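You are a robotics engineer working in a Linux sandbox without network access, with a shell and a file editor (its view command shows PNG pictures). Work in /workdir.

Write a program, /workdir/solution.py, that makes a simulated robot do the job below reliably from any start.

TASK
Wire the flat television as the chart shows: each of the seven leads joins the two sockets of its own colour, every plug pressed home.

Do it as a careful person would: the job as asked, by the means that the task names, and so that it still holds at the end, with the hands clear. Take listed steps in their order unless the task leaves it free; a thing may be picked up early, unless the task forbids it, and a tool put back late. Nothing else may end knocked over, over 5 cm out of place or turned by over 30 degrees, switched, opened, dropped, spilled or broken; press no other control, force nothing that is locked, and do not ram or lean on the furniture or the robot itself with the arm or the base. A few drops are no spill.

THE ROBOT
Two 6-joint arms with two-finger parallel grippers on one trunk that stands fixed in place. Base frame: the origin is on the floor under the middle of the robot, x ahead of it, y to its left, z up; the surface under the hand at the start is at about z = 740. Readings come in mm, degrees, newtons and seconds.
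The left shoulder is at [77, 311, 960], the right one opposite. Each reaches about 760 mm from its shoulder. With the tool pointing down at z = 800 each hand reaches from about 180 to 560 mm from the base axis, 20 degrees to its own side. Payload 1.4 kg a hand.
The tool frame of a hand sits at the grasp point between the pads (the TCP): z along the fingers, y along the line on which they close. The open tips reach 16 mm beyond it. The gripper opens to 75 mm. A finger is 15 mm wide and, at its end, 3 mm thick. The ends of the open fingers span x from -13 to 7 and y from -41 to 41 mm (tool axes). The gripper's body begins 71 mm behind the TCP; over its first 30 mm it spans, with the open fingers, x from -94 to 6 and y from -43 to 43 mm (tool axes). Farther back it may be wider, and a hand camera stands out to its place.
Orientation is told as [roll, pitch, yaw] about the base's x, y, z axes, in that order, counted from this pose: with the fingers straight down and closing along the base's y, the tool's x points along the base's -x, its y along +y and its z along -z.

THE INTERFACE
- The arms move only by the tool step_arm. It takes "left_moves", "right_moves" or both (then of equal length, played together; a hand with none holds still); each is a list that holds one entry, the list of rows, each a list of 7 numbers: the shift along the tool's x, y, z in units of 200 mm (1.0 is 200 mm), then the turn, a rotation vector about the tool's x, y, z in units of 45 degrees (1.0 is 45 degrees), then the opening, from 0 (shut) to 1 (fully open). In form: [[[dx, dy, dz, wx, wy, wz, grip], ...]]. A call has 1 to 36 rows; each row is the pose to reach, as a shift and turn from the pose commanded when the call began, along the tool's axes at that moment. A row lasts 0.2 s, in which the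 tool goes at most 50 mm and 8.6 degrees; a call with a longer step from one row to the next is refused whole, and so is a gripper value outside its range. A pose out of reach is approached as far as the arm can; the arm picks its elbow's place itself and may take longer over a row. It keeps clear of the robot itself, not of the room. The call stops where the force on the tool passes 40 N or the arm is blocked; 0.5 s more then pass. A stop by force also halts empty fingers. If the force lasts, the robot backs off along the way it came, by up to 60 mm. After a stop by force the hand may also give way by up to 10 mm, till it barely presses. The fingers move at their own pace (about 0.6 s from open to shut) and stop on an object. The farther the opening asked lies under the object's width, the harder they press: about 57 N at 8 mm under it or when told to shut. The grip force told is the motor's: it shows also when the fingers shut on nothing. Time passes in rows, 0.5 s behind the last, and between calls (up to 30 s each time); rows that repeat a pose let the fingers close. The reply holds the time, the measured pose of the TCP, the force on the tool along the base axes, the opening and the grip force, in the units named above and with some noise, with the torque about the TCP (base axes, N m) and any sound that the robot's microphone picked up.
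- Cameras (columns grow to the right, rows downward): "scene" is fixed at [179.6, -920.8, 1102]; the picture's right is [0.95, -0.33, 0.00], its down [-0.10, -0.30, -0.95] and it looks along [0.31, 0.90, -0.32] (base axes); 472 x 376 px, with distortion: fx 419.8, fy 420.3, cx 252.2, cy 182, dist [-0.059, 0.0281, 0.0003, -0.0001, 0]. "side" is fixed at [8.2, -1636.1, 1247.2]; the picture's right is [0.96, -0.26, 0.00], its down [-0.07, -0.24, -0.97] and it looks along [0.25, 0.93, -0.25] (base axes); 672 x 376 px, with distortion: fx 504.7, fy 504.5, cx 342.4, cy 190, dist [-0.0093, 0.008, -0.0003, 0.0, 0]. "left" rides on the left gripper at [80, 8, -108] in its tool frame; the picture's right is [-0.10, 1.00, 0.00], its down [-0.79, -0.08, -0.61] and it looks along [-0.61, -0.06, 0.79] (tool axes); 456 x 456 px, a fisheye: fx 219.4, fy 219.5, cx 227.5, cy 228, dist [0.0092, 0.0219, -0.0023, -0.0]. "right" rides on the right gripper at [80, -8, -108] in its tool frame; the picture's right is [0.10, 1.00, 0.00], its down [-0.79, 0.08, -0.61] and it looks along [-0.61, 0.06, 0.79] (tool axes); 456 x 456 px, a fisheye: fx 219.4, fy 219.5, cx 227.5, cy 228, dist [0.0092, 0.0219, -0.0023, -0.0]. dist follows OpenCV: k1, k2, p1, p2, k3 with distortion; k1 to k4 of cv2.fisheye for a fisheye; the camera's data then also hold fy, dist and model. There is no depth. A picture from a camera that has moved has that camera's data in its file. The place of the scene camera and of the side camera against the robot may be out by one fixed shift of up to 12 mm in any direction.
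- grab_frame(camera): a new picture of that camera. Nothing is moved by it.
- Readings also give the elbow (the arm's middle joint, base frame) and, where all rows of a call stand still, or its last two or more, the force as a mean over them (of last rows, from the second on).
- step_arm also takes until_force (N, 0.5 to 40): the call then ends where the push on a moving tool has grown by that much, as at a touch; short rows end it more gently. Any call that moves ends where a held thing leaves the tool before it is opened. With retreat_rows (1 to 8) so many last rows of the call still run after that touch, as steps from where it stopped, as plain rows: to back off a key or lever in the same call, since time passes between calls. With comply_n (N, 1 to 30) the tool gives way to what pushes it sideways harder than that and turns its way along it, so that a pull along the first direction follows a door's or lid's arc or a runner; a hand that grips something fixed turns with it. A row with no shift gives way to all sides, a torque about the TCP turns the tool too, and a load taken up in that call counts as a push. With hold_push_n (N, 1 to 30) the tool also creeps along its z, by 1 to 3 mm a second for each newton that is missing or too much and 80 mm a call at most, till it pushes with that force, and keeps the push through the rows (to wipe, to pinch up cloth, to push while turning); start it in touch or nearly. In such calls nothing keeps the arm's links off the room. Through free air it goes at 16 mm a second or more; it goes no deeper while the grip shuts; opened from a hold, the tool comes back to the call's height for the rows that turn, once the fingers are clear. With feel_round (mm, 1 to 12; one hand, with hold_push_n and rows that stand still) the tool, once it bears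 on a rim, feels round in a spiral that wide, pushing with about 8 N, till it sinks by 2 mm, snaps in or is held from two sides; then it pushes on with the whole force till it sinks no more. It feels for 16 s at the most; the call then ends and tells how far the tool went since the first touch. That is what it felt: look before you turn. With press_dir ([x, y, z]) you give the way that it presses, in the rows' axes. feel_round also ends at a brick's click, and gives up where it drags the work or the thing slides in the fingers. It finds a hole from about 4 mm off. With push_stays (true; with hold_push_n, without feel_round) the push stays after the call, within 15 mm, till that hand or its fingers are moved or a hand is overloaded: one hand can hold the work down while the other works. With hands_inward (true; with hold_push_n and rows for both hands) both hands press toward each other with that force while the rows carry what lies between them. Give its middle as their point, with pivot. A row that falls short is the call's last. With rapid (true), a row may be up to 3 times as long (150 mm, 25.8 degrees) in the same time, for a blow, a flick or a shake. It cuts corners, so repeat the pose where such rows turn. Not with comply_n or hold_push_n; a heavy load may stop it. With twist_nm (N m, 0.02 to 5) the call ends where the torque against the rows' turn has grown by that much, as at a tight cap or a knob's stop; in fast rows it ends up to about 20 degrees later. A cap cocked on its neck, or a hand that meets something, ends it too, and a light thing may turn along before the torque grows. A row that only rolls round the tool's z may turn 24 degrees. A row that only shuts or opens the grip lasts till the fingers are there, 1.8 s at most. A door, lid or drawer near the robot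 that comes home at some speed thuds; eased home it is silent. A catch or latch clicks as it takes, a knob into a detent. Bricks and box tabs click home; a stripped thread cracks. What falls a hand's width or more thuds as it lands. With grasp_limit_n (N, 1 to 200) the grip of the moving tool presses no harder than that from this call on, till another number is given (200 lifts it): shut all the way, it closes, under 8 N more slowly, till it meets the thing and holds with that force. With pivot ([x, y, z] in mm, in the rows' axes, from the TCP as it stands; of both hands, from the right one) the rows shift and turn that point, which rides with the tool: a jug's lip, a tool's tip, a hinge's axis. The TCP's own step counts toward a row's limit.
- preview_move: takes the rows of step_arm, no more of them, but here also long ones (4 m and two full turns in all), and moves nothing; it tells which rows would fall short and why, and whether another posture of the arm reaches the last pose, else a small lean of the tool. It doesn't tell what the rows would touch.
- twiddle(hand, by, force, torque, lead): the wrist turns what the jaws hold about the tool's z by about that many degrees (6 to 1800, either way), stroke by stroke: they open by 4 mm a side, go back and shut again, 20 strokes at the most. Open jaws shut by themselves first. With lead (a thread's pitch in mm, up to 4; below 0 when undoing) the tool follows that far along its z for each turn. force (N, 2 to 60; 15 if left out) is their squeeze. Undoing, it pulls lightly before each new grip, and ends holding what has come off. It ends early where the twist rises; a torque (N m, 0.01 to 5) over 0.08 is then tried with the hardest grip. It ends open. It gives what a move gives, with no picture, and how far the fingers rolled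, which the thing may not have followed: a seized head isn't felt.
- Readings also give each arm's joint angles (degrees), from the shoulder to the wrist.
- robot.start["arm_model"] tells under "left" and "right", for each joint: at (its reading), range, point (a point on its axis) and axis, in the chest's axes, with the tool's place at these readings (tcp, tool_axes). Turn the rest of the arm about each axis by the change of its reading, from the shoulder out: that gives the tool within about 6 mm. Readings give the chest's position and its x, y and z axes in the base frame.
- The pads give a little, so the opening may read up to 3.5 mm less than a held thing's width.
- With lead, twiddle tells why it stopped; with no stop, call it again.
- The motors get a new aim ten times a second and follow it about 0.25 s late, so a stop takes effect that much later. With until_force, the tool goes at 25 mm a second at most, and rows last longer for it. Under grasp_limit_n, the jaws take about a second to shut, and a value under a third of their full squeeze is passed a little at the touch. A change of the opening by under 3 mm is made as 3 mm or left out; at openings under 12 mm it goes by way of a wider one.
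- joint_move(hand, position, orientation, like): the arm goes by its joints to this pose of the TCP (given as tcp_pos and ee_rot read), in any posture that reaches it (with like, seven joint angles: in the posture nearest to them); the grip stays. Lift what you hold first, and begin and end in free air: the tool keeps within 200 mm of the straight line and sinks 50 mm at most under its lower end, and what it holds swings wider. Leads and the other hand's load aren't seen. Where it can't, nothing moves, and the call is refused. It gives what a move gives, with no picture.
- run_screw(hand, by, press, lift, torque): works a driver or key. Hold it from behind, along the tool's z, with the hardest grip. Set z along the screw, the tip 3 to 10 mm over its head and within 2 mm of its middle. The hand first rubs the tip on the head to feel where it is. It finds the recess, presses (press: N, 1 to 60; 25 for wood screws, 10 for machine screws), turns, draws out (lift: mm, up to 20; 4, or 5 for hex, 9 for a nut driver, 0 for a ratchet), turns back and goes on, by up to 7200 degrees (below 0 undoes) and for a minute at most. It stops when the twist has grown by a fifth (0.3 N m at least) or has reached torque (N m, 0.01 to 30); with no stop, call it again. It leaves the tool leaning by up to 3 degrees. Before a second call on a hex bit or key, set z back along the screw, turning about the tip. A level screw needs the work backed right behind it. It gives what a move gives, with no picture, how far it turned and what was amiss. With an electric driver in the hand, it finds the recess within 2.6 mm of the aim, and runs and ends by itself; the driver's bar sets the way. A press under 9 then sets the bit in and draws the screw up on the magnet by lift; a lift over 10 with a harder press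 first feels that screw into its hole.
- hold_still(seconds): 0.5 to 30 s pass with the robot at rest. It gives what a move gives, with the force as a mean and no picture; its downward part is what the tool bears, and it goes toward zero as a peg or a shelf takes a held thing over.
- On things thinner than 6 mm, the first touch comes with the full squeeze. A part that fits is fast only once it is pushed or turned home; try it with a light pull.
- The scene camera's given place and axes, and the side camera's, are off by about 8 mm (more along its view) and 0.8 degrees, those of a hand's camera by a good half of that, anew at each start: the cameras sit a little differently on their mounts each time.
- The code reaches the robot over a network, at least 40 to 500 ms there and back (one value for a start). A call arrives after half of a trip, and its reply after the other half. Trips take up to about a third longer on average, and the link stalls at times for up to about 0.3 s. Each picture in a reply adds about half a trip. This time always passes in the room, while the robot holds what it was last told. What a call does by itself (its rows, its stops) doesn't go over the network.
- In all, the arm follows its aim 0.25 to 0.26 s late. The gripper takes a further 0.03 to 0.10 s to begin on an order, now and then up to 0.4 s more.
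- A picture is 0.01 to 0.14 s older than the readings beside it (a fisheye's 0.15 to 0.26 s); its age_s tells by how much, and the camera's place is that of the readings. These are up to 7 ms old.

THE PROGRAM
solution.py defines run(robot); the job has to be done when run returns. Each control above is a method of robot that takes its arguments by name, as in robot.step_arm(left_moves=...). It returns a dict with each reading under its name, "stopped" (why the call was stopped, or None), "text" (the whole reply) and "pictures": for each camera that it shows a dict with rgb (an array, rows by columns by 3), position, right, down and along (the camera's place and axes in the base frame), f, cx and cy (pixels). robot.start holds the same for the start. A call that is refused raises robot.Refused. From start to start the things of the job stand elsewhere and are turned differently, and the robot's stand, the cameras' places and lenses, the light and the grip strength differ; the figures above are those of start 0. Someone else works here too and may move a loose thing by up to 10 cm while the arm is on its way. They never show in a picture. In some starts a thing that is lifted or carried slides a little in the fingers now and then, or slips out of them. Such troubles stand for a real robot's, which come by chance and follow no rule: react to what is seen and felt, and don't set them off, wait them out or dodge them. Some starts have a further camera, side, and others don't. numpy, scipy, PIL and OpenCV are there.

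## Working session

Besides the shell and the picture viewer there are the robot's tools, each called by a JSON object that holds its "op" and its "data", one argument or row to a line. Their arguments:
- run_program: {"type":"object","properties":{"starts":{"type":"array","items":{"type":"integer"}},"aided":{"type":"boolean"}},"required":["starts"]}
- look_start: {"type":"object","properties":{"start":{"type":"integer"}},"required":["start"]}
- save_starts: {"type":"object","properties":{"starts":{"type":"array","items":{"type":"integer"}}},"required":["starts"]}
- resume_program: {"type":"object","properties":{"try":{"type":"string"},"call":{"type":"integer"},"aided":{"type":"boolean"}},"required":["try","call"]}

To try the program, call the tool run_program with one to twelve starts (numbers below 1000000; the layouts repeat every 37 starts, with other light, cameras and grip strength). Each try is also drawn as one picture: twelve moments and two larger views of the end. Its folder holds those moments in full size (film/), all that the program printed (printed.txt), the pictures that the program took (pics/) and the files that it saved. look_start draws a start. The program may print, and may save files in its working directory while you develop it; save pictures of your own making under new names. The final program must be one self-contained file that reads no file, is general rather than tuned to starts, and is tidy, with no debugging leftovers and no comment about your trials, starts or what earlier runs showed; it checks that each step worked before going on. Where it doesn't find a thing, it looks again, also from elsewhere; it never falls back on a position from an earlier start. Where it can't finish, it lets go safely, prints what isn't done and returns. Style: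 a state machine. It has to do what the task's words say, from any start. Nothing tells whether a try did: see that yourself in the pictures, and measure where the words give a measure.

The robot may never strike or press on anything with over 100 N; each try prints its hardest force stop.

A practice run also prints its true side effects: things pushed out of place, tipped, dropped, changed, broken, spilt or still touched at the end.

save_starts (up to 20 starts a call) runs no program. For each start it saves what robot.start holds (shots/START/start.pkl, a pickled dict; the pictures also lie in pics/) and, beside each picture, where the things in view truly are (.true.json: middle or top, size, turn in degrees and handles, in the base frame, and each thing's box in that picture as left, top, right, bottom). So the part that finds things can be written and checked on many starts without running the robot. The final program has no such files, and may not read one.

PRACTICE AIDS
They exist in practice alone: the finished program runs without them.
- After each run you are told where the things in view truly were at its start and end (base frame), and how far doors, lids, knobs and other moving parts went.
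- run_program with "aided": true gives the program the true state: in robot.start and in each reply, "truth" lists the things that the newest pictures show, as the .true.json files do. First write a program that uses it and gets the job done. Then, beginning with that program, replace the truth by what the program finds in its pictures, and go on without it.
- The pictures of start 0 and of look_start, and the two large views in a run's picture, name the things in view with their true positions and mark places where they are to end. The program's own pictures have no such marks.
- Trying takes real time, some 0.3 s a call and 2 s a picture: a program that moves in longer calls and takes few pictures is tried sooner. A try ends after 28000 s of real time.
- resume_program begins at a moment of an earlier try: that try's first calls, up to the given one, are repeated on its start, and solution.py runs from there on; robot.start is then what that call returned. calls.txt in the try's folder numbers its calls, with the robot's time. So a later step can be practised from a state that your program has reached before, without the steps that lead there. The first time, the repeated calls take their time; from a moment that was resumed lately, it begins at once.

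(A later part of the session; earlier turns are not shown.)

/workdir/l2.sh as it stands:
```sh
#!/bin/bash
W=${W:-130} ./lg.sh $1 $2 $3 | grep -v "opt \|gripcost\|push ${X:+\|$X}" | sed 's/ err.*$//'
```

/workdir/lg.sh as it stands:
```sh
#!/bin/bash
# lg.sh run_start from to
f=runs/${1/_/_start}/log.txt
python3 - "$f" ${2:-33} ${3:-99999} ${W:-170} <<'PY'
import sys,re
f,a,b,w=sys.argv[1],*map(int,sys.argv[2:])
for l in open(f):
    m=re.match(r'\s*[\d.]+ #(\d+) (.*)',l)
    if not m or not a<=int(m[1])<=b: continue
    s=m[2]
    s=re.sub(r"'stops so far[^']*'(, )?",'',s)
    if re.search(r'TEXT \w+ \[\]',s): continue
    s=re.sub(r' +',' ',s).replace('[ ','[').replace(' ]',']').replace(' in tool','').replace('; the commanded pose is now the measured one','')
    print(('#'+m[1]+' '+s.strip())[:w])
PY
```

```bash
cd /workdir && X="plug [lr]\|tip \|lead \|pick \|offer\|lower\|tv " ./l2.sh 042_1 330 650 | grep -v "TEXT" | head -120
```

```text
#331 hands 1.06 skew [0. 0. 0.] -> [-3.5 -0.3 1.5] giver [13.2 8.5 88.1]
#334 hands 1.08 skew [-4.3 0.3 0.4] -> [-4.8 2.6 3.3] giver [16.6 10.2 47.8]
#337 hands 1.08 skew [-5.2 2.8 2.6] -> [-4.4 1.5 3.4] giver [17.7 6. 32.]
#340 hands 1.00 skew [-4.2 2.1 2.9] -> [-3.6 2.7 3.5] giver [16. 6.8 23.]
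#341 grip right 0 gap 12.4 z [161.7 96.6 954.2]
#342 grip left 26.0 gap 25.6 z [138.5 102.9 952.2]
#344 SEAT white right ('right', ('white', 1), 90, False) {'right': (52, 7, 'n')}
#349 SETBACK the plug has shifted in the fingers
#349 RECOVER white right {'right': (52, 3, 'n')}
#350 rise lag [7.9 8.5]
#350 SEAT white right ('right', ('white', 1), 90, False) {'right': (52, 3, 'n')}
#359 ENTER [-5. -2.6 0.5] (14.0, 12.0) [-11.2 26.5 -22.4] False
#362 SETBACK the plug has shifted in the fingers
#362 RECOVER white right {'right': (52, -1, 'n')}
#363 rise lag [5. 5.3]
#363 TAKE_OVER white left -90 ('right', ('white', 1), 90, False) {'right': (52, -1, 'n')}
#363 pass 0.02 [306. 90. 951.] [74. 51. -88.] [-111. 40. -132.]
#367 hands 1.56 skew [0. 0. 0.] -> [-4. -1.8 0.6] giver [42.6 -0.1 78.]
#370 hands 1.66 skew [-4.2 -2.3 -0.1] -> [-2.9 -2.3 -0.9] giver [30.8 -4.6 33.9]
#373 hands 1.67 skew [-2.9 -2.5 -1.3] -> [-2.4 -1.9 -1.6] giver [30.6 -2.9 19.4]
#376 hands 1.60 skew [-2.4 -2. -1.9] -> [-2.6 -1.7 -0.4] giver [32.7 -4.9 6.4]
#377 grip left 0 gap 0.0 z [328.2 99.8 927.9]
#378 grip left 26.0 gap 25.9 z [327.6 99.8 927.2]
#379 SETBACK the plug is not well between the fingers
#379 RECOVER white left {'right': (52, -1, 'n')}
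#380 TAKE_OVER white left -90 ('right', ('white', 1), 90, True) {'right': (52, -1, 'n')}
#380 pass 0.00 [272. 86. 957.] [76. 49. -94.] [-99. 42. -124.]
#384 hands 1.56 skew [0. 0. 0.] -> [-2.5 -1.9 -2.4] giver [35.8 -2.7 62.3]
#387 hands 1.53 skew [-2.2 -1.5 -1.9] -> [-2.3 -2. -2.1] giver [29.4 -7. 34.2]
#390 hands 1.53 skew [-2.1 -1.6 -2.1] -> [-1.7 -1.5 -2.6] giver [29.9 -7.9 19.7]
#393 hands 1.46 skew [-1.4 -1.3 -2.3] -> [-2. -1.3 -2.4] giver [31. -7.1 8.9]
#394 grip left 0 gap 0.0 z [297.4 107.6 947.3]
#395 grip left 26.0 gap 25.9 z [297.2 107.8 947.]
#396 SETBACK the plug is not well between the fingers
#396 RECOVER white left {'right': (52, 0, 'n')}
#397 TAKE_OVER white left -90 ('right', ('white', 1), 90, False) {'right': (52, 0, 'n')}
#397 pass 0.00 [272. 88. 963.] [77. 51. -92.] [-99. 41. -125.]
#401 hands 1.56 skew [0. 0. 0.] -> [-3.7 -2.2 -2.3] giver [30.9 -5.3 71.]
#404 hands 1.56 skew [-3.7 -2.1 -2.5] -> [-2.8 -1.6 -2.6] giver [30.2 -10.6 33.3]
#407 hands 1.53 skew [-2.5 -1.7 -2.9] -> [-2.8 -1.2 -2.3] giver [31.9 -7.9 20.3]
#410 hands 1.48 skew [-2.7 -1.1 -2.5] -> [-2.7 -1.2 -2.1] giver [31.3 -9.1 8.4]
#411 grip left 0 gap 0.0 z [295.1 106.9 943.8]
#412 grip left 26.0 gap 25.9 z [295.2 106.9 943.5]
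#413 SETBACK the plug is not well between the fingers
#413 RECOVER white left {'right': (52, -1, 'n')}
#414 TAKE_OVER white left -90 ('right', ('white', 1), 90, True) {'right': (52, -1, 'n')}
#414 pass 0.00 [263. 97. 970.] [80. 52. -93.] [-98. 40. -127.]
#418 hands 1.57 skew [0. 0. 0.] -> [-3. -2.6 -2.7] giver [28.8 -6. 79.2]
#421 hands 1.54 skew [-2.7 -3.1 -3.2] -> [-1.4 -2. -3.7] giver [30.5 -11.5 33.5]
#424 hands 1.47 skew [-1.2 -2.3 -4.2] -> [-1.9 -1.8 -2.6] giver [32.2 -11.3 18.6]
#427 hands 1.50 skew [-1.7 -2.1 -3.1] -> [-2. -1.7 -2.9] giver [31.7 -10. 8.2]
#428 grip left 0 gap 0.0 z [287. 112.9 945.8]
#429 grip left 26.0 gap 25.9 z [286.5 113.3 945.]
#430 SETBACK the plug is not well between the fingers
#430 RECOVER white left {'right': (52, -1, 'n')}
#431 LAY_DOWN white left ('right', ('white', 1), 90, True) {'right': (52, -1, 'n')}
#432 grip right 26 gap 25.9 z [264.8 94.3 962.3]
#433 UNPLUG white left ('right', ('white', 0), 90, False) {}
#441 grip right 0 gap 12.2 z [239.6 115. 803.3]
#449 TAKE_OVER white left -90 ('left', ('white', 1), -90, False) {'right': (33, -1, 'n')}
#449 pass 0.29 [330. -39. 1071.] [7. 50. -154.] [-101. 71. -100.]
#453 hands 1.55 skew [0. 0. 0.] -> [-3.2 3.2 -0.4] giver [42.7 -8. 48.5]
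#453 SETBACK the plug is out of reach
#453 RECOVER white left {'right': (33, -2, 'n')}
#454 TAKE_OVER white left -90 ('right', ('white', 0), 90, False) {'right': (33, -2, 'n')}
#454 pass 0.21 [324. -20. 1065.] [20. 48. -141.] [-100. 59. -107.]
#458 hands 1.64 skew [0. 0. 0.] -> [-6. 2.8 -0.] giver [40. -6.5 58.5]
#461 hands 1.69 skew [-6. 2.4 0.2] -> [-5.2 2.3 -0.9] giver [32.1 -8.1 33.7]
#464 hands 1.73 skew [-5.1 2.6 -0.6] -> [-4.9 2.3 -0.8] giver [33.7 -8.7 18.2]
#467 hands 1.59 skew [-4.9 2.4 -0.3] -> [-4.9 1.8 -0.9] giver [33.8 -9.6 7.2]
#468 grip left 0 gap 0.0 z [351.6 -7.7 1050.1]
#469 grip left 26.0 gap 25.9 z [351.9 -7.8 1049.3]
#470 SETBACK the plug is not well between the fingers
#470 RECOVER white left {'right': (33, -2, 'n')}
#471 TAKE_HANGING white left 52 ('left', ('white', 1), -90, False) {'right': (33, -2, 'n')}
#492 CHAOS drop right
#494 SETBACK a move was stopped (chaos: left the tool)
#494 RECOVER white left {'right': (33, -2, 'n')}
#496 grip right 26 gap 25.9 z [317.7 151.6 1070.8]
#496 FETCH green left ('right', ('green', 0), 90, False) {}
#508 grip left 0 gap 5.0 z [224.3 505.8 757.3]
#511 TAKE_HANGING green right 52 ('right', ('green', 0), 90, False) {'left': (-92, 13, 'n')}
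#523 CHAOS drop left
#525 SETBACK a move was stopped (chaos: left the tool)
#525 RECOVER green right {'left': (-92, 13, 'n')}
#526 grip left 26 gap 25.9 z [341.7 73.8 1104.]
#527 FETCH green right ('right', ('green', 0), 90, False) {}
#539 grip right 0 gap 19.1 z [285.6 -21.8 783.9]
#540 grip right 26.0 gap 26.1 z [285.5 -21.8 783.8]
#541 SETBACK the plug is not well between the fingers
#541 RECOVER green right {}
#542 rise lag [8.7 7.8]
#542 FETCH green right ('right', ('green', 0), 90, False) {}
#547 SETBACK the plug is out of reach
#547 RECOVER green right {}
#547 FETCH green right ('right', ('green', 0), 90, False) {}
#559 grip right 0 gap 19.3 z [285.2 -22. 785.4]
#560 grip right 26.0 gap 26.2 z [285.1 -22.1 785.1]
#561 SETBACK the plug is not well between the fingers
#561 RECOVER green right {}
#562 rise lag [9.8 8.3]
#562 FETCH green right ('right', ('green', 0), 90, False) {}
#578 grip left 0 gap 19.1 z [283.3 -31.7 788.6]
#579 grip left 26.0 gap 25.9 z [282.2 -30.8 788.4]
#580 SETBACK the plug is not well between the fingers
#580 RECOVER green right {}
#581 rise lag [10.3 10.]
#581 FETCH green right ('right', ('green', 0), 90, False) {}
#593 grip right 0 gap 19.1 z [282.9 -20.8 785.]
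#594 grip right 26.0 gap 25.9 z [283.1 -20.4 784.7]
#595 SETBACK the plug is not well between the fingers
#595 RECOVER green right {}
#595 FETCH green right ('right', ('green', 0), 90, False) {}
#609 grip right 0 gap 19.3 z [281.7 -22.9 784.5]
#610 grip right 26.0 gap 26.2 z [281.5 -22.9 784.4]
#611 SETBACK the plug is not well between the fingers
#611 RECOVER green right {}
#612 rise lag [7.5 6.6]
#612 FETCH green right ('right', ('green', 0), 90, False) {}
#624 grip right 0 gap 19.1 z [284. -23.8 783.8]
```

```bash
cd /workdir && grep -h "SETBACK\|ERROR\|^ *[0-9.]* #[0-9]* [A-Z_]* white" runs/042_start2/log.txt | cut -c1-130 | tail -75
```

```text
 424.4 #187 RECOVER white left   {'left': (51, 1, 'n')}
 426.2 #188 TAKE_OVER white right -90 ('left', ('white', 0), -90, False) {'left': (51, 1, 'n')}
 438.3 #193 SETBACK chaos
 438.3 #193 RECOVER white right   {'left': (26, -9, 'n')}
 439.7 #194 TAKE_OVER white right -90 ('left', ('white', 0), -90, False) {'left': (26, -9, 'n')}
 442.4 #198 SETBACK the plug is out of reach
 442.4 #198 RECOVER white right   {'left': (26, -10, 'n')}
 446.0 #199 TAKE_OVER white right -90 ('left', ('white', 0), -90, True) {'left': (26, -10, 'n')}
 471.2 #215 SETBACK the plug is not well between the fingers
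 471.2 #215 RECOVER white right   {'left': (26, -11, 'n')}
 472.7 #216 TAKE_OVER white right -90 ('left', ('white', 0), -90, False) {'left': (26, -11, 'n')}
 486.8 #224 SETBACK chaos
 486.8 #224 RECOVER white right   {'left': (26, -13, 'n')}
 488.5 #225 TAKE_OVER white right -90 ('left', ('white', 0), -90, True) {'left': (26, -13, 'n')}
 512.5 #241 SETBACK the plug is not well between the fingers
 512.5 #241 RECOVER white right   {'left': (26, -13, 'n')}
 513.9 #242 LAY_DOWN white right  ('left', ('white', 0), -90, True) {'left': (26, -13, 'n')}
 669.6 #311 SETBACK chaos
 863.5 #397 SETBACK chaos
 977.0 #447 SETBACK chaos
1220.3 #555 SETBACK chaos
1448.1 #656 UNPLUG white left  ('left', ('white', 1), -90, False) {}
1475.0 #670 TAKE_HANGING white right 52 ('right', ('white', 0), 90, False) {'left': (53, 5, 'n')}
1513.1 #683 SETBACK the fingers do not get round the plug
1513.1 #683 RECOVER white right   {'left': (53, 5, 'n')}
1516.1 #684 TAKE_HANGING white right 64 ('left', ('white', 1), -90, False) {'left': (53, 5, 'n')}
1531.7 #689 SETBACK the hanging plug is not to be seen
1531.7 #689 RECOVER white right   {'left': (53, 5, 'n')}
1537.7 #690 TAKE_HANGING white right 64 ('left', ('white', 1), -90, False) {'left': (53, 5, 'n')}
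1579.3 #705 SETBACK the fingers do not get round the plug
1579.3 #705 RECOVER white right   {'left': (53, 5, 'n')}
1582.1 #706 TAKE_HANGING white right 64 ('left', ('white', 1), -90, False) {'left': (53, 5, 'n')}
1598.8 #711 SETBACK the hanging plug is not to be seen
1598.8 #711 RECOVER white right   {'left': (53, 5, 'n')}
1605.1 #712 LAY_DOWN white right  ('left', ('white', 1), -90, False) {'left': (53, 5, 'n')}
1621.3 #716 FETCH white right  ('right', ('white', 0), 90, False) {}
1687.0 #741 TAKE_OVER white right -90 ('left', ('white', 1), -90, False) {'left': (67, 4, 'n')}
1715.0 #758 TAKE_OVER white left 52 ('left', ('white', 1), -90, False) {'right': (-90, 12, 'w')}
1741.7 #775 TAKE_HANGING white right 64 ('left', ('white', 1), -90, False) {'left': (52, 3, 'n')}
1759.3 #779 SETBACK chaos
1759.3 #779 RECOVER white right   {'left': (52, 3, 'n')}
1760.7 #780 TAKE_HANGING white right 64 ('left', ('white', 1), -90, False) {'left': (52, 3, 'n')}
1775.6 #784 SETBACK chaos
1775.6 #784 RECOVER white right   {'left': (52, 3, 'n')}
1777.0 #785 TAKE_HANGING white right 64 ('left', ('white', 1), -90, False) {'left': (52, 3, 'n')}
1824.1 #799 SETBACK the hanging plug is not to be seen
1824.1 #799 RECOVER white right   {'left': (52, 3, 'n')}
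1830.7 #800 TAKE_HANGING white right 64 ('left', ('white', 1), -90, False) {'left': (52, 3, 'n')}
1847.6 #805 SETBACK the hanging plug is not to be seen
1847.6 #805 RECOVER white right   {'left': (52, 3, 'n')}
1853.5 #806 LAY_DOWN white right  ('left', ('white', 1), -90, False) {'left': (52, 3, 'n')}
1869.6 #810 FETCH white right  ('right', ('white', 0), 90, False) {}
1901.2 #822 SETBACK the lead lies out of reach
1901.2 #822 RECOVER white right   {}
1901.2 #822 FETCH white right  ('right', ('white', 0), 90, False) {}
1935.0 #834 SETBACK the lead lies out of reach
1935.0 #834 RECOVER white right   {}
1935.0 #834 FETCH white right  ('right', ('white', 0), 90, False) {}
1941.4 #836 SETBACK the lead lies out of reach
1941.4 #836 RECOVER white right   {}
1941.4 #836 FETCH white right  ('right', ('white', 0), 90, False) {}
1981.0 #851 SETBACK the lead is no longer there
1981.0 #851 RECOVER white right   {}
1981.0 #851 FETCH white right  ('right', ('white', 0), 90, False) {}
2041.4 #873 SETBACK the plug is not well between the fingers
2041.4 #873 RECOVER white right   {}
2043.2 #874 FETCH white right  ('right', ('white', 0), 90, False) {}
2117.5 #902 SETBACK the plug is not well between the fingers
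2117.5 #902 RECOVER white right   {}
2119.3 #903 FETCH white right  ('right', ('white', 0), 90, False) {}
2166.1 #921 SETBACK the plug is not well between the fingers
2166.1 #921 RECOVER white right   {}
2167.9 #922 FETCH white right  ('right', ('white', 0), 90, False) {}
2220.8 #940 SETBACK the plug is not well between the fingers
2220.8 #940 RECOVER white right   {}
```

```bash
cd /workdir && ./l2.sh 042_1 341 368 | head -50; R=228 S=400 N=3 RAW=1 python dev/lv.py 042_1:344-366
```

```text
#341 grip right 0 gap 12.4 z [161.7 96.6 954.2]
#342 grip left 26.0 gap 25.6 z [138.5 102.9 952.2]
#344 plug r 0.97 [2.9 0.1 7.4] 52 89 d [0.1 -4.1 -3.2 -0. -0.8 -0.8]
#344 plug r 0.85 [4. -0.1 5.4] 53 89 d [-0.1 -6.4 -3.6 0.9 -0.8 -1.2]
#344 SEAT white right ('right', ('white', 1), 90, False) {'right': (52, 7, 'n')}
#347 plug r 0.42 [5.5 0.1 9.5] 52 90 d [0.1 -0. 3.3 -0. 3.2 -0.2]
#347 plug r 0.53 [7.5 -0.4 2.3] 54 -90 d [-0.4 -6.9 0.4 2.3 2.4 0.2]
#347 tip [-3.8 0.5 41.4] h 39.4 rot [-7.8 13.6 0.4]
#349 plug r 0.20 [8.4 0.9 11.8] 52 89 d [0.9 -0. 3.7 -0. 1.8 -0.7]
#349 plug r 0.26 [2. 1.2 22.1] 42 -90 d [1.2 12.1 5.1 -9.5 0.8 -0.]
#349 SETBACK the plug has shifted in the fingers
#349 RECOVER white right {'right': (52, 3, 'n')}
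#350 rise lag [7.9 8.5]
#350 SEAT white right ('right', ('white', 1), 90, False) {'right': (52, 3, 'n')}
#353 plug r 0.41 [7.1 -0.3 10.8] 52 89 d [-0.3 0. 2.1 -0. 1.1 -1.1]
#353 plug r 0.33 [7.8 -0.4 6.2] 31 -90 d [-0.4 -4. -0.2 -21.1 2. -0.3]
#353 tip [-2.1 -1.2 40.8] h 39.7 rot [-14.1 13.5 3.]
#355 plug r 0.34 [8.7 0.9 12.1] 52 -90 d [0.9 -0. 2.1 0. 2.3 0.]
#355 plug r 0.38 [1.2 1.1 24.5] 43 -90 d [1.1 14.4 3.8 -9. 0.1 0.2]
#355 tip [-6.5 -0.9 6.] h 2.3 rot [-10.9 14.2 0.2]
#357 plug r 0.25 [8.7 0.3 12.] 52 90 d [0.3 0. -0.1 -0. 1.3 -0.1]
#357 plug r 0.25 [2.7 1. 23.5] 45 -90 d [1. 12.7 2.3 -6.2 -0.1 0.3]
#357 tip [-5.2 -2.1 7.5] h 4.6 rot [-12.7 14. 1.8]
#359 ENTER [-5. -2.6 0.5] (14.0, 12.0) [-11.2 26.5 -22.4] False
#362 plug r 0.16 [9.5 0.8 12.7] 52 -90 d [0.8 -0. 1. 0. 0.5 0.3]
#362 plug r 0.15 [5.2 1.1 20.4] 47 -89 d [1.1 8.8 2.5 -4.9 0.3 0.5]
#362 SETBACK the plug has shifted in the fingers
#362 RECOVER white right {'right': (52, -1, 'n')}
#363 rise lag [5. 5.3]
#363 TAKE_OVER white left -90 ('right', ('white', 1), 90, False) {'right': (52, -1, 'n')}
#363 pass 0.02 [306. 90. 951.] [74. 51. -88.] [-111. 40. -132.]
#365 plug r 0.23 [6.5 0.4 15.5] 52 89 d [0.4 4.1 0.5 -0.1 0. -1.4]
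#365 plug r 0.34 [-0.7 1. 26.2] 43 -89 d [1. 16.9 1.4 -8.4 1. 0.7]
#367 hands 1.56 skew [0. 0. 0.] -> [-4. -1.8 0.6] giver [42.6 -0.1 78.]
```

View /workdir/v/a.png

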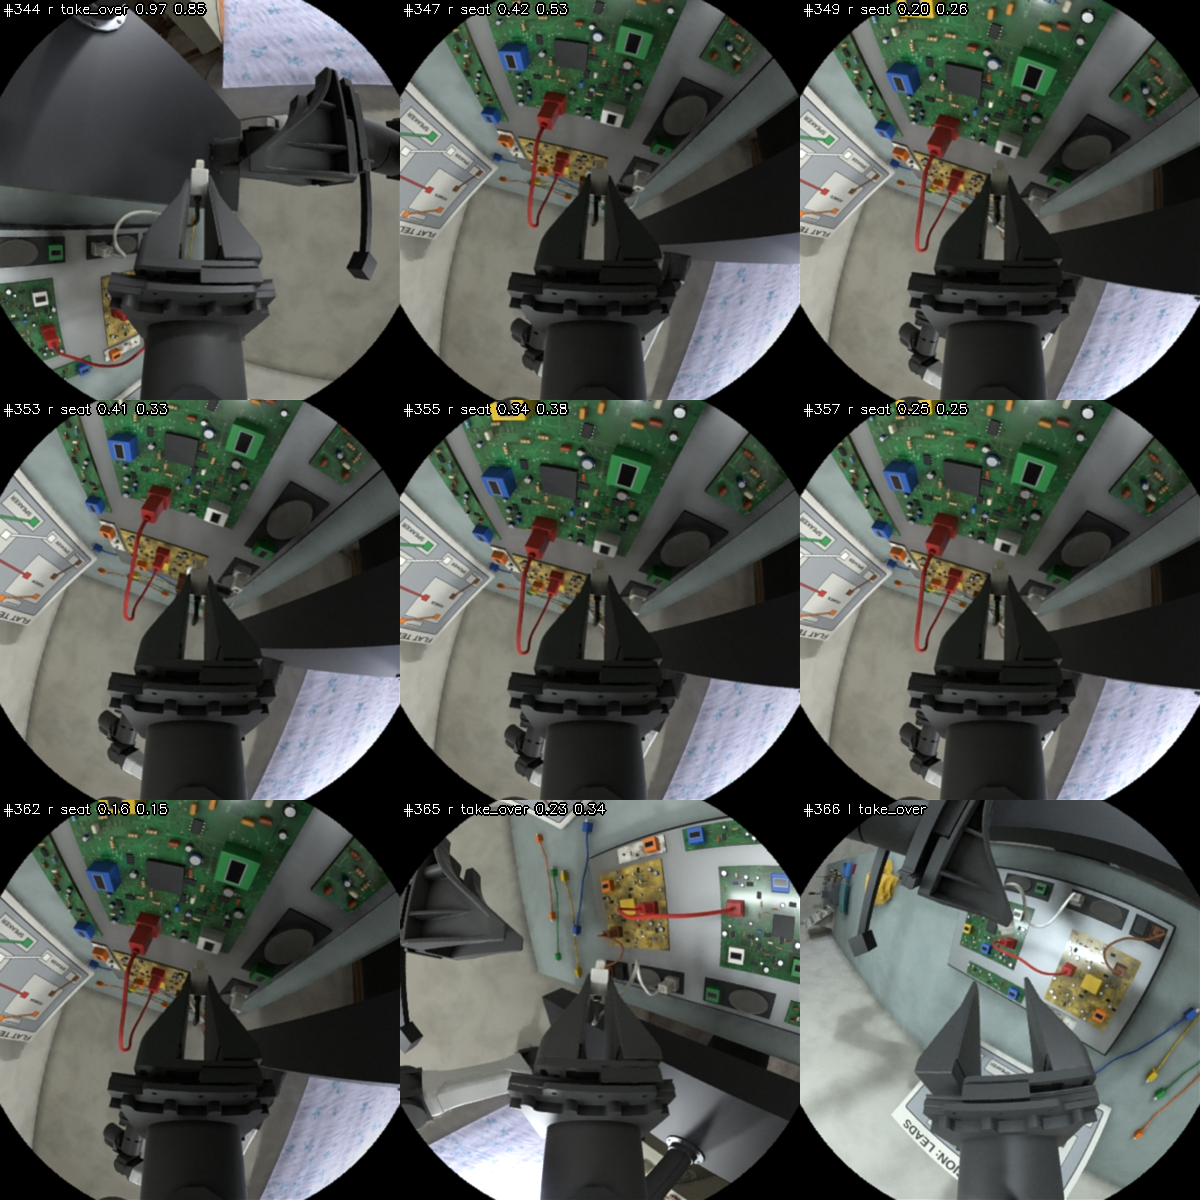

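```bash
cd /workdir && cat dev/lv.py; sed -n 1,400p src/b_see.py | sed -n 1,330p
```

```text
from u import *
def looks(run):
    d=glob.glob(f'/workdir/runs/{run}')[0]; L=pickle.load(open(d+'/L.pkl','rb'))
    fs=sorted((f for f in glob.glob(d+'/pics/*.png') if '/000_' not in f),key=lambda f:int(os.path.basename(f).split('_')[0]))
    for r,f in zip(L,fs): r['file']=f
    return L
def mkview(r):
    p=dict(r['pic']); p['rgb']=cv2.imdecode(p['rgb'],1) if p['rgb'] is not None else cv2.imread(r['file'])[:,:,::-1]; return View(p,r['tool'],r['mount'],r['gap'],r['bal'])
def show(r,rad=45,sc=4,gain=150,draw=True):
    v=mkview(r); pts=[]; c=None; t=f"#{r['n']} {r['h'][0]} {r['state']}"
    for f in r['fits']:
        if f[0]=='plug':
            _,col,prior,spread,pose,fo=f; P=PLUGS[col].outline(v,pose)[0]; pts.append((v.project(put(pose,P)),(0,0,255) if not pts else (255,0,255))); c=v.project(put(pose,[(0,0,3)]))[0]; t+=f' {fo:.2f}'
        if f[0]=='tv':
            P=TV_SHARP.outline(v,f[1])[0]; pts.append((v.project(put(f[1],P)),(255,255,0)))
        if f[0]=='lead' and f[2] is not None and f[3]>.4: pts.append((v.project(f[2]),(0,0,255)))
    if c is None or rad>200: c=(228,228); sc=rad*sc/228; rad=228
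    return label(crop(v,c,rad,sc,pts if draw else [],gain),t)
if __name__=='__main__':
    ims=[]; rad=float(os.environ.get('R',45)); sc=float(os.environ.get('S',340))/2/rad
    for a in sys.argv[1:]:
        run,ns=a.split(':'); L=looks(run.replace('_','_start'))
        for n in ns.split(','):
            lo,hi=(n.split('-')*2)[:2]
            ims+=[show(r,rad,sc,draw=not os.environ.get('RAW')) for r in L if int(lo)<=r['n']<=int(hi)]
    sheet(ims,int(os.environ.get('N',4)))
# ---------------------------------------------------------------- pictures

HUES = {"red": 2, "orange": 23, "brown": 23, "yellow": 47, "green": 135, "blue": 221}
HUE_WIDTH = {"red": 7, "orange": 7, "brown": 8, "yellow": 8, "green": 24, "blue": 14}
CUES = (*HUES, "white", "dark", "finger", "none")
GRAINS = 12
TABLE_TINT = np.array([0.93, 1.0, 0.975])

# The outline of a finger as its camera sees it: x, distance from the pad's face, z.
FINGER = np.array([(-40.6, 1.85, -23.7), (-20.6, 0.4, -1.7), (-6.6, 0.2, 14.3), (5.9, -0.1, 14.3), (5.9, 2.7, 14.3),
                   (5.9, 5.2, 1.3), (5.9, 6.5, -7.7), (5.9, 11.3, -21.7), (5.9, 17.9, -36.7), (6, 27, -58)])
FINGER_TIP = np.vstack([FINGER[:8], [(5.9, 0, -23.7), (-6.6, 2.7, 14.3), (-40.6, 8, -23.7)]])
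RANDOM = np.random.default_rng(0)


def sample(image, uv, channel=None):
    """Bilinear values of an image (rows, columns, channels) at pixel places."""
    u = np.clip(uv[..., 0], 0, image.shape[1] - 1.001)
    v = np.clip(uv[..., 1], 0, image.shape[0] - 1.001)
    i, j = v.astype(int), u.astype(int)
    a, b = v - i, u - j
    if channel is None:
        a, b, channel = a[..., None], b[..., None], slice(None)
    return ((image[i, j, channel] * (1 - b) + image[i, j + 1, channel] * b) * (1 - a)
            + (image[i + 1, j, channel] * (1 - b) + image[i + 1, j + 1, channel] * b) * a)


def ramp(x, low, high):
    return np.clip((x - low) / (high - low), 0, 1)


def colour_cues(rgb):
    """For each cue, how well each pixel of a white-balanced image has that colour (0 to 1)."""
    hue, saturation, value = cv2.split(cv2.cvtColor(rgb.astype(np.float32), cv2.COLOR_RGB2HSV))
    strength = saturation * value / (value + 0.08)
    maps = []
    for name, centre in HUES.items():
        off = ((hue - centre + 180) % 360 - 180) / (HUE_WIDTH[name] + 1.0 / (strength + 0.05))
        maps.append(np.exp(-0.5 * off ** 2) * ramp(strength, *((0.12, 0.32) if name == "brown" else (0.14, 0.45))))
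    grey, dark = ramp(strength, 0.3, 0.12), ramp(value, 0.8, 0.2)
    return np.dstack([*maps, grey * ramp(value, 0.3, 1.5), dark, dark * ramp(strength, 0.45, 0.2), 0 * value])


class View:
    """A hand camera's picture, with the tool's pose and the camera's place on the tool."""

    def __init__(self, picture, tool, mount, gap, balance):
        self.rgb = cv2.GaussianBlur(picture["rgb"].astype(np.float32) / balance.astype(np.float32), (0, 0), 0.6)
        self.focal = np.array([picture["f"], picture["fy"]])
        self.centre = np.array([picture["cx"], picture["cy"]])
        self.lens = np.r_[np.asarray(picture["dist"])[::-1], 1]
        self.tool, self.gap, self.pose = tool, gap, tool @ mount
        self.eye = place(self.pose)

    def project(self, points):
        local = (points - self.eye) @ self.pose[:3, :3]
        radius = norm(local[..., :2])
        angle = np.minimum(np.arctan2(radius, local[..., 2]), 1.6)
        scale = angle * np.polyval(self.lens, angle ** 2) / np.maximum(radius, 1e-9)
        return local[..., :2] * scale[..., None] * self.focal + self.centre

    def ray(self, uv):
        flat = (np.asarray(uv, float) - self.centre) / self.focal
        angle = norm(flat)
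        for _ in range(6):
            angle = norm(flat) / np.polyval(self.lens, angle ** 2)
        local = np.concatenate([unit(flat) * np.sin(angle)[..., None], np.cos(angle)[..., None]], -1)
        return local @ self.pose[:3, :3].T

    @cached_property
    def cues(self):
        return colour_cues(self.rgb)

    @cached_property
    def grain(self):
        """For each of the GRAINS, how well edges run that way at each pixel (-1 to 1), however faint they are."""
        image = np.log(self.rgb + 0.15)
        slope = cv2.Sobel(image, cv2.CV_32F, 0, 1, scale=1 / 8) - 1j * cv2.Sobel(image, cv2.CV_32F, 1, 0, scale=1 / 8)
        doubled = np.square(slope).sum(-1) / (np.square(np.abs(slope)).sum(-1) + 0.012 ** 2)
        maps = (doubled[..., None] * np.exp(-2j * np.pi * np.arange(GRAINS) / GRAINS)).real.astype(np.float32)
        return cv2.GaussianBlur(maps, (0, 0), 0.9)

    @cached_property
    def free(self):
        """The pixels that the hand itself does not cover."""
        mask = np.zeros(self.rgb.shape[:2], np.uint8)
        cv2.circle(mask, tuple(int(c) for c in self.centre), min(mask.shape) // 2 - 5, 1, -1)
        body = [(7, y, -56) for y in range(-64, 65, 8)] + [(7, 64, -150), (7, -64, -150)]
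        for outline in (*(finger_outline(self.gap, side, root=True) for side in (1, -1)), np.array(body, float)):
            cv2.fillPoly(mask, [np.round(self.project(put(self.tool, outline)) * 16).astype(np.int32)], 0, shift=4)
        return mask.astype(np.float32)[..., None]

    def sees(self, uv):
        return sample(self.free, uv, 0) > 0.5

    def find_edges(self, uv, normal, cue, reach):
        """Along each normal, the offset to the likeliest edge and the trust in it."""
        steps = np.arange(-reach - 1, reach + 1.01, 0.5)
        line = uv[:, None] + steps[:, None] * normal[:, None]
        along = normal[:, None, ::-1] * [0.7, -0.7]
        profile = (sample(self.rgb, line + along) + sample(self.rgb, line - along)) / 2
        slope = norm(profile[:, 2:] - profile[:, :-2])
        left, mid, right = slope[:, :-2], slope[:, 1:-1], slope[:, 2:]
        offset = steps[2:-2] + 0.25 * np.clip((right - left) / np.maximum(2 * mid - left - right, 1e-6), -1, 1)
        contrast = mid / (norm(profile[:, 2:-2]) + 0.4)
        trust = ((mid >= left) & (mid > right)) * contrast ** 2 / (contrast ** 2 + 0.04 ** 2)
        inner, outer = (sample(self.cues, line[:, 2:-2] + d * normal[:, None], cue[:, None]) for d in (-1.6, 1.6))
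        trust *= np.where(cue[:, None] == CUES.index("none"), 0.5, np.clip(0.25 + 1.5 * (inner - outer), 0.02, 1))
        best = np.argmax(trust * np.sqrt(contrast) * np.exp(-(offset / reach) ** 2), 1)
        rows = np.arange(len(uv))
        return offset[rows, best], trust[rows, best]

    def fit(self, outline, pose, prior, spread, reaches=(5, 3, 2, 2, 1.5)):
        """Move a model till its edges lie on the picture's; returns its pose and the share of edges found.

        outline(view, pose) gives edge points, tangents and outward directions in the model's frame, and
        their cues.  spread tells how far the pose may lie from the prior, along and about the model's axes.
        """
        stiffness = 1 / np.square(spread)
        found = 0.0
        for reach in reaches:
            points, tangent, outward, cue = outline(self, pose)
            if len(points) < 8:
                return pose, 0.0
            uv = self.project(put(pose, points))
            grad = np.stack([self.project(put(pose, points + 0.1 * axis)) - uv for axis in np.eye(3)], -1) / 0.1
            normal = unit((grad @ tangent[..., None])[..., 0])[:, ::-1] * [1, -1]
            normal *= np.sign(np.einsum("ni,nij,nj->n", normal, grad, outward) + 1e-9)[:, None]
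            push = np.einsum("ni,nij->nj", normal, grad)
            slope = np.hstack([push, np.radians(np.cross(points, push))])
            offset, trust = self.find_edges(uv, normal, cue, reach)
            away, step = untwist(inv(prior) @ pose), np.zeros(6)
            for _ in range(4):
                weight = 1.5 * trust / (1 + ((offset - slope @ step) / (0.3 * reach)) ** 2) ** 2
                step = np.linalg.solve(slope.T * weight @ slope + np.diag(stiffness),
                                       slope.T * weight @ offset - stiffness * away)
            pose = pose @ twist(step)
            found = float(np.mean((np.abs(offset - slope @ step) < 0.8) & (trust > 0.12)))
        return pose, found

    def rate(self, probes, poses, edge_weight=1.0):
        """How well a model fits at each pose: its colour inside, none outside, and contrast at its edges."""
        inner, outer, cue, filling, filling_cue = probes
        uv = self.project(put(poses, np.vstack([inner, outer, filling])))
        limit = np.array(self.rgb.shape[1::-1]) - 1
        u, v = np.moveaxis(np.clip(uv + 0.5, 0, limit).astype(int), -1, 0)
        free = self.free[v, u, 0]
        colour = self.cues[v, u, np.r_[cue, cue, filling_cue]] * free
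        n = len(inner)
        both = free[:, :n] * free[:, n:2 * n] if len(filling) else 1
        score = ((colour[:, :n] - colour[:, n:2 * n]) * both).mean(1)
        if len(filling):
            score += 0.5 * colour[:, 2 * n:].mean(1)
        if edge_weight:
            a, b = self.rgb[v[:, :n], u[:, :n]], self.rgb[v[:, n:2 * n], u[:, n:2 * n]]
            contrast = norm(a - b) / (norm(a + b) / 2 + 0.4)
            score += edge_weight * (both * contrast / (contrast + 0.1)).mean(1)
        return score

    def search(self, probes, prior, spread, about=None, count=2500, edge_weight=1.0):
        """The best-rated pose round the prior; spread is along and about the axes of the frame 'about'."""
        about = prior if about is None else about
        x = RANDOM.normal(size=(count, 6))
        for width in (0.35, 0.22, 0.14, 0.08, 0.04, 0.0):
            x = np.clip(x, -3.2, 3.2)
            poses = about @ twist(x * spread) @ inv(about) @ prior
            score = self.rate(probes, poses, edge_weight) - 0.004 * np.square(x).sum(1)
            order = np.argsort(-score)
            elite = x[order[:max(4, int(120 * width))]]
            x = np.vstack([elite, elite[RANDOM.integers(len(elite), size=count // 3)]
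                           + RANDOM.normal(size=(count // 3, 6)) * width * RANDOM.uniform(0.3, 1.2, (count // 3, 1))])
        return poses[order[0]], float(score[order[0]])


def finger_outline(gap, side, root=False):
    corners = np.vstack([FINGER, [(-60, 3, -58)]]) if root else FINGER[:-1]
    return (corners + [0, gap / 2, 0]) * [1, side, 1]


def along_line(corners, step):
    """Evenly spread points of a polyline, and its direction at each."""
    points, tangents = [], []
    for a, b in zip(corners[:-1], corners[1:]):
        count = max(1, round(norm(b - a) / step))
        points += [a + (b - a) * (i + 0.5) / count for i in range(count)]
        tangents += [unit(b - a)] * count
    return np.array(points), np.array(tangents)


def calibrate_mount(view, nominal):
    """The camera's true place on the tool, from where its own open fingers show."""
    parts = []
    for side in (1, -1):
        corners = put(inv(nominal), finger_outline(view.gap, side))
        for stretch, step in ((corners[:3], 2.5), (corners[2:6], 1.0), (corners[5:], 2.0)):
            points, tangent = along_line(stretch, step)
            parts.append((points, tangent, side * unit(np.cross(tangent, points))))
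    points, tangent, outward = (np.vstack(part) for part in zip(*parts))
    cue = np.full(len(points), CUES.index("dark"))
    spread = np.array([3, 3, 5, 0.4, 0.4, 0.4])
    pose, _ = view.search((points - 1.5 * outward, points + 1.5 * outward, cue, points[:0], cue[:0]), view.pose, spread)
    pose, found = view.fit(lambda *_: (points, tangent, outward, cue), pose, view.pose, 2 * spread, (4, 3, 2, 2, 1.5))
    return nominal @ inv(pose) @ view.pose, found


def finger_probes(view, tool, gap):
    """Points in and round the outline that the other hand's two fingertips have together in a picture."""
    eye, fingers = put(inv(tool), [view.eye])[0], [(FINGER_TIP + [0, gap / 2, 0]) * [1, side, 1] for side in (1, -1)]
    hulls = [cv2.convexHull(np.float32(view.project(put(tool, corners))), returnPoints=False)[:, 0]
             for corners in fingers]
    rims, probes = [corners[hull] for corners, hull in zip(fingers, hulls)], []
    for rim, other in zip(rims, rims[::-1]):
        points, tangent = along_line(np.vstack([rim, rim[:1]]), 2)
        outward = unit(np.cross(tangent, points - eye))
        outward *= np.sign((outward * (points - rim.mean(0))).sum(-1))[:, None]
        shown = [cv2.pointPolygonTest(np.float32(view.project(put(tool, other))), uv, True) < -1
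                 for uv in view.project(put(tool, points + outward))]
        layers = np.stack([points + depth * outward for depth in (-1.1, 1.1, -3)])
        probes.append(layers[:, shown & (points[:, 2] > -21)])
    inner, outer, filling = np.concatenate(probes, 1)
    cue = np.full(len(inner), CUES.index("finger"))
    return inner, outer, cue, filling, cue


def find_hands(views, skew, slack):
    """How far the second of two hands that face each other stands off its pose, as the first one counts it.

    Each hand's camera sees the other's fingertips from the side; returns that shift and how well they fit.
    """
    middle = shift(place(views[0].tool + views[1].tool) / 2)
    probes = [finger_probes(view, shift(way * skew) @ other.tool, other.gap)
              for view, other, way in zip(views, views[::-1], (1, -1))]

    def cost(x):
        moves = middle @ twist(x) @ inv(middle)
        scores = views[0].rate(probes[0], moves @ views[1].tool) + views[1].rate(probes[1], inv(moves) @ views[0].tool)
        return 0.02 * np.square((x - np.r_[skew, 0, 0, 0]) / np.repeat([slack, 2.5], 3)).sum(-1) - scores / 2

    grid = np.array([*product(*[spaced(1.4 * slack, 0.3 * slack)] * 3, [0], [0], [0])]) + np.r_[skew, 0, 0, 0]
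    x, misfit = optimise(cost, grid[np.argmin(cost(grid))], np.repeat([1.3, 2], 3), 400)
    return put(middle @ twist(x) @ inv(middle), [place(views[1].tool)])[0] - place(views[1].tool), -misfit


class Boxes:
    """A rigid model of boxes, each (middle, size, cue); one without height is a flat patch."""

    def __init__(self, boxes, step):
        self.middle, size = (np.array([box[i] for box in boxes], float) for i in (0, 1))
        self.half = size / 2
        self.cue = np.array([CUES.index(box[2]) for box in boxes])
        rows = []
        for index, (middle, half) in enumerate(zip(self.middle, self.half)):
            for axis in range(3):
                tangent, first, second = np.roll(np.eye(3), -axis, 0)
                count = int(np.ceil((2 * half[axis] - 2) / max(step, half[axis] / 10)))
                for a, b in ((1, 1), (1, -1), (-1, 1), (-1, -1)):
                    normals = a * first, b * second
                    if half[2] == 0 and min(normals[0][2], normals[1][2]) < 0:
                        continue
                    for t in (np.arange(max(count, 0)) + 0.5) / max(count, 1) * 2 - 1:
                        point = middle + half * (normals[0] + normals[1]) + tangent * t * (half[axis] - 1)
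                        rows.append((*point, *tangent, *normals[0], *normals[1], index))
        rows = np.array(rows)
        self.points, self.tangent, self.first, self.second = (rows[:, i:i + 3] for i in (0, 3, 6, 9))
        self.owner = rows[:, 12].astype(int)

    def hidden(self, points, eye):
        """Whether a box lies between each point and the eye, both in the model's frame."""
        way = unit(eye - points)
        way = np.where(np.abs(way) < 1e-6, 1e-6, way)[:, None]
        a, b = ((self.middle + s * (self.half - 0.1) - points[:, None]) / way for s in (-1, 1))
        near, far = np.minimum(a, b).max(-1), np.maximum(a, b).min(-1)
        return ((far > np.maximum(near, 0.5)) & (self.half[:, 2] > 0)).any(1)

    def outline(self, view, pose, masked=True):
        """The edge points that the view shows, with tangents, outward directions and cues."""
        eye = put(inv(pose), [view.eye])[0]
        way = unit(eye - self.points)
        a, b = ((way * normal).sum(1) for normal in (self.first, self.second))
        flat = self.half[self.owner, 2] == 0
        rim = flat | (a * b < 0)
        outward = self.first + self.second
        outward[flat, 2] = 0
        across = unit(np.cross(self.tangent, way))
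        outward = across * np.sign((across * outward).sum(1) + 1e-9)[:, None]
        keep = (flat | (np.maximum(a, b) > 0)) & (rim | (np.minimum(a, b) > 0.2))
        keep &= np.abs((way * self.tangent).sum(1)) < 0.97
        keep[keep] = ~self.hidden(self.points[keep], eye)
        if masked:
            keep &= view.sees(view.project(put(pose, self.points - outward)))
        cue = np.where(rim, self.cue[self.owner], CUES.index("none"))
        return self.points[keep], self.tangent[keep], outward[keep], cue[keep]

    def probes(self, view, pose, depth, most=160, masked=False):
        """Points just inside and outside the outline, and on the boxes' faces, for View.rate."""
        points, _, outward, cue = self.outline(view, pose, masked)
        every = max(1, len(points) // most)
        points, outward, cue = points[::every], outward[::every], cue[::every]
        coloured = cue < CUES.index("dark")
        owner = np.argmin(np.abs(np.abs(points[:, None] - self.middle) - self.half).sum(-1)
                          + 1e3 * (cue[:, None] != self.cue), 1)
        filling = (points + self.middle[owner])[coloured] / 2
        return points - depth * outward, points + depth * outward, cue, filling[::2], cue[coloured][::2]


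# ---------------------------------------------------------------- the television and its plugs

# The television's frame lies in the plane of the sockets' tops; each slot is long along its y.
SOCKETS = {"yellow": ((-89.3, -177.6), (29.0, -154.6)), "green": ((-89.1, -21.4), (-31.1, -124.5)),
           "white": ((-89.0, 45.9), (-31.0, -47.4)), "blue": ((54.2, -94.6), (113.6, -4.5)),
           "red": ((24.2, -44.5), (24.4, 75.9)), "orange": ((69.7, 156.2), (115.7, 60.7)),
           "brown": ((-12.6, 151.2), (-88.8, 179.3))}
SOCKET_TOP = 779.5
BOARDS = [((13, -100, -13), (127, 152, 0), "green"), ((29, 115, -13), (135, 123, 0), "yellow"),
          ((116, -64, -13), (32, 148, 0), "green"), ((-88.5, -160, -13), (29, 70, 0), "green")]
HOUSINGS = [((*xy, -5.8), (18.7, 18.8, 11.6), colour) for colour, pair in SOCKETS.items() for xy in pair]
SLOTS = [((*xy, 0), (6.6, 12.6, 0), "dark") for pair in SOCKETS.values() for xy in pair]
TV_COARSE, TV_FINE = Boxes(BOARDS, 8), Boxes(HOUSINGS, 4)
TV_WHOLE = Boxes(BOARDS + HOUSINGS, 6)
TV_SHARP = Boxes(HOUSINGS + SLOTS, 3)


def tv_guess(x, y, yaw):
    return shift(x, y, SOCKET_TOP) @ turn(Z, yaw)


def find_tv(view, guess, slack):
    """The television's pose from a view high above it, and the share of its edges found."""
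    spread = np.array([slack, slack, 6, 2, 2, 3 + slack / 8])
    pose, _ = view.search(TV_COARSE.probes(view, guess, 12), guess, spread, edge_weight=0)
```

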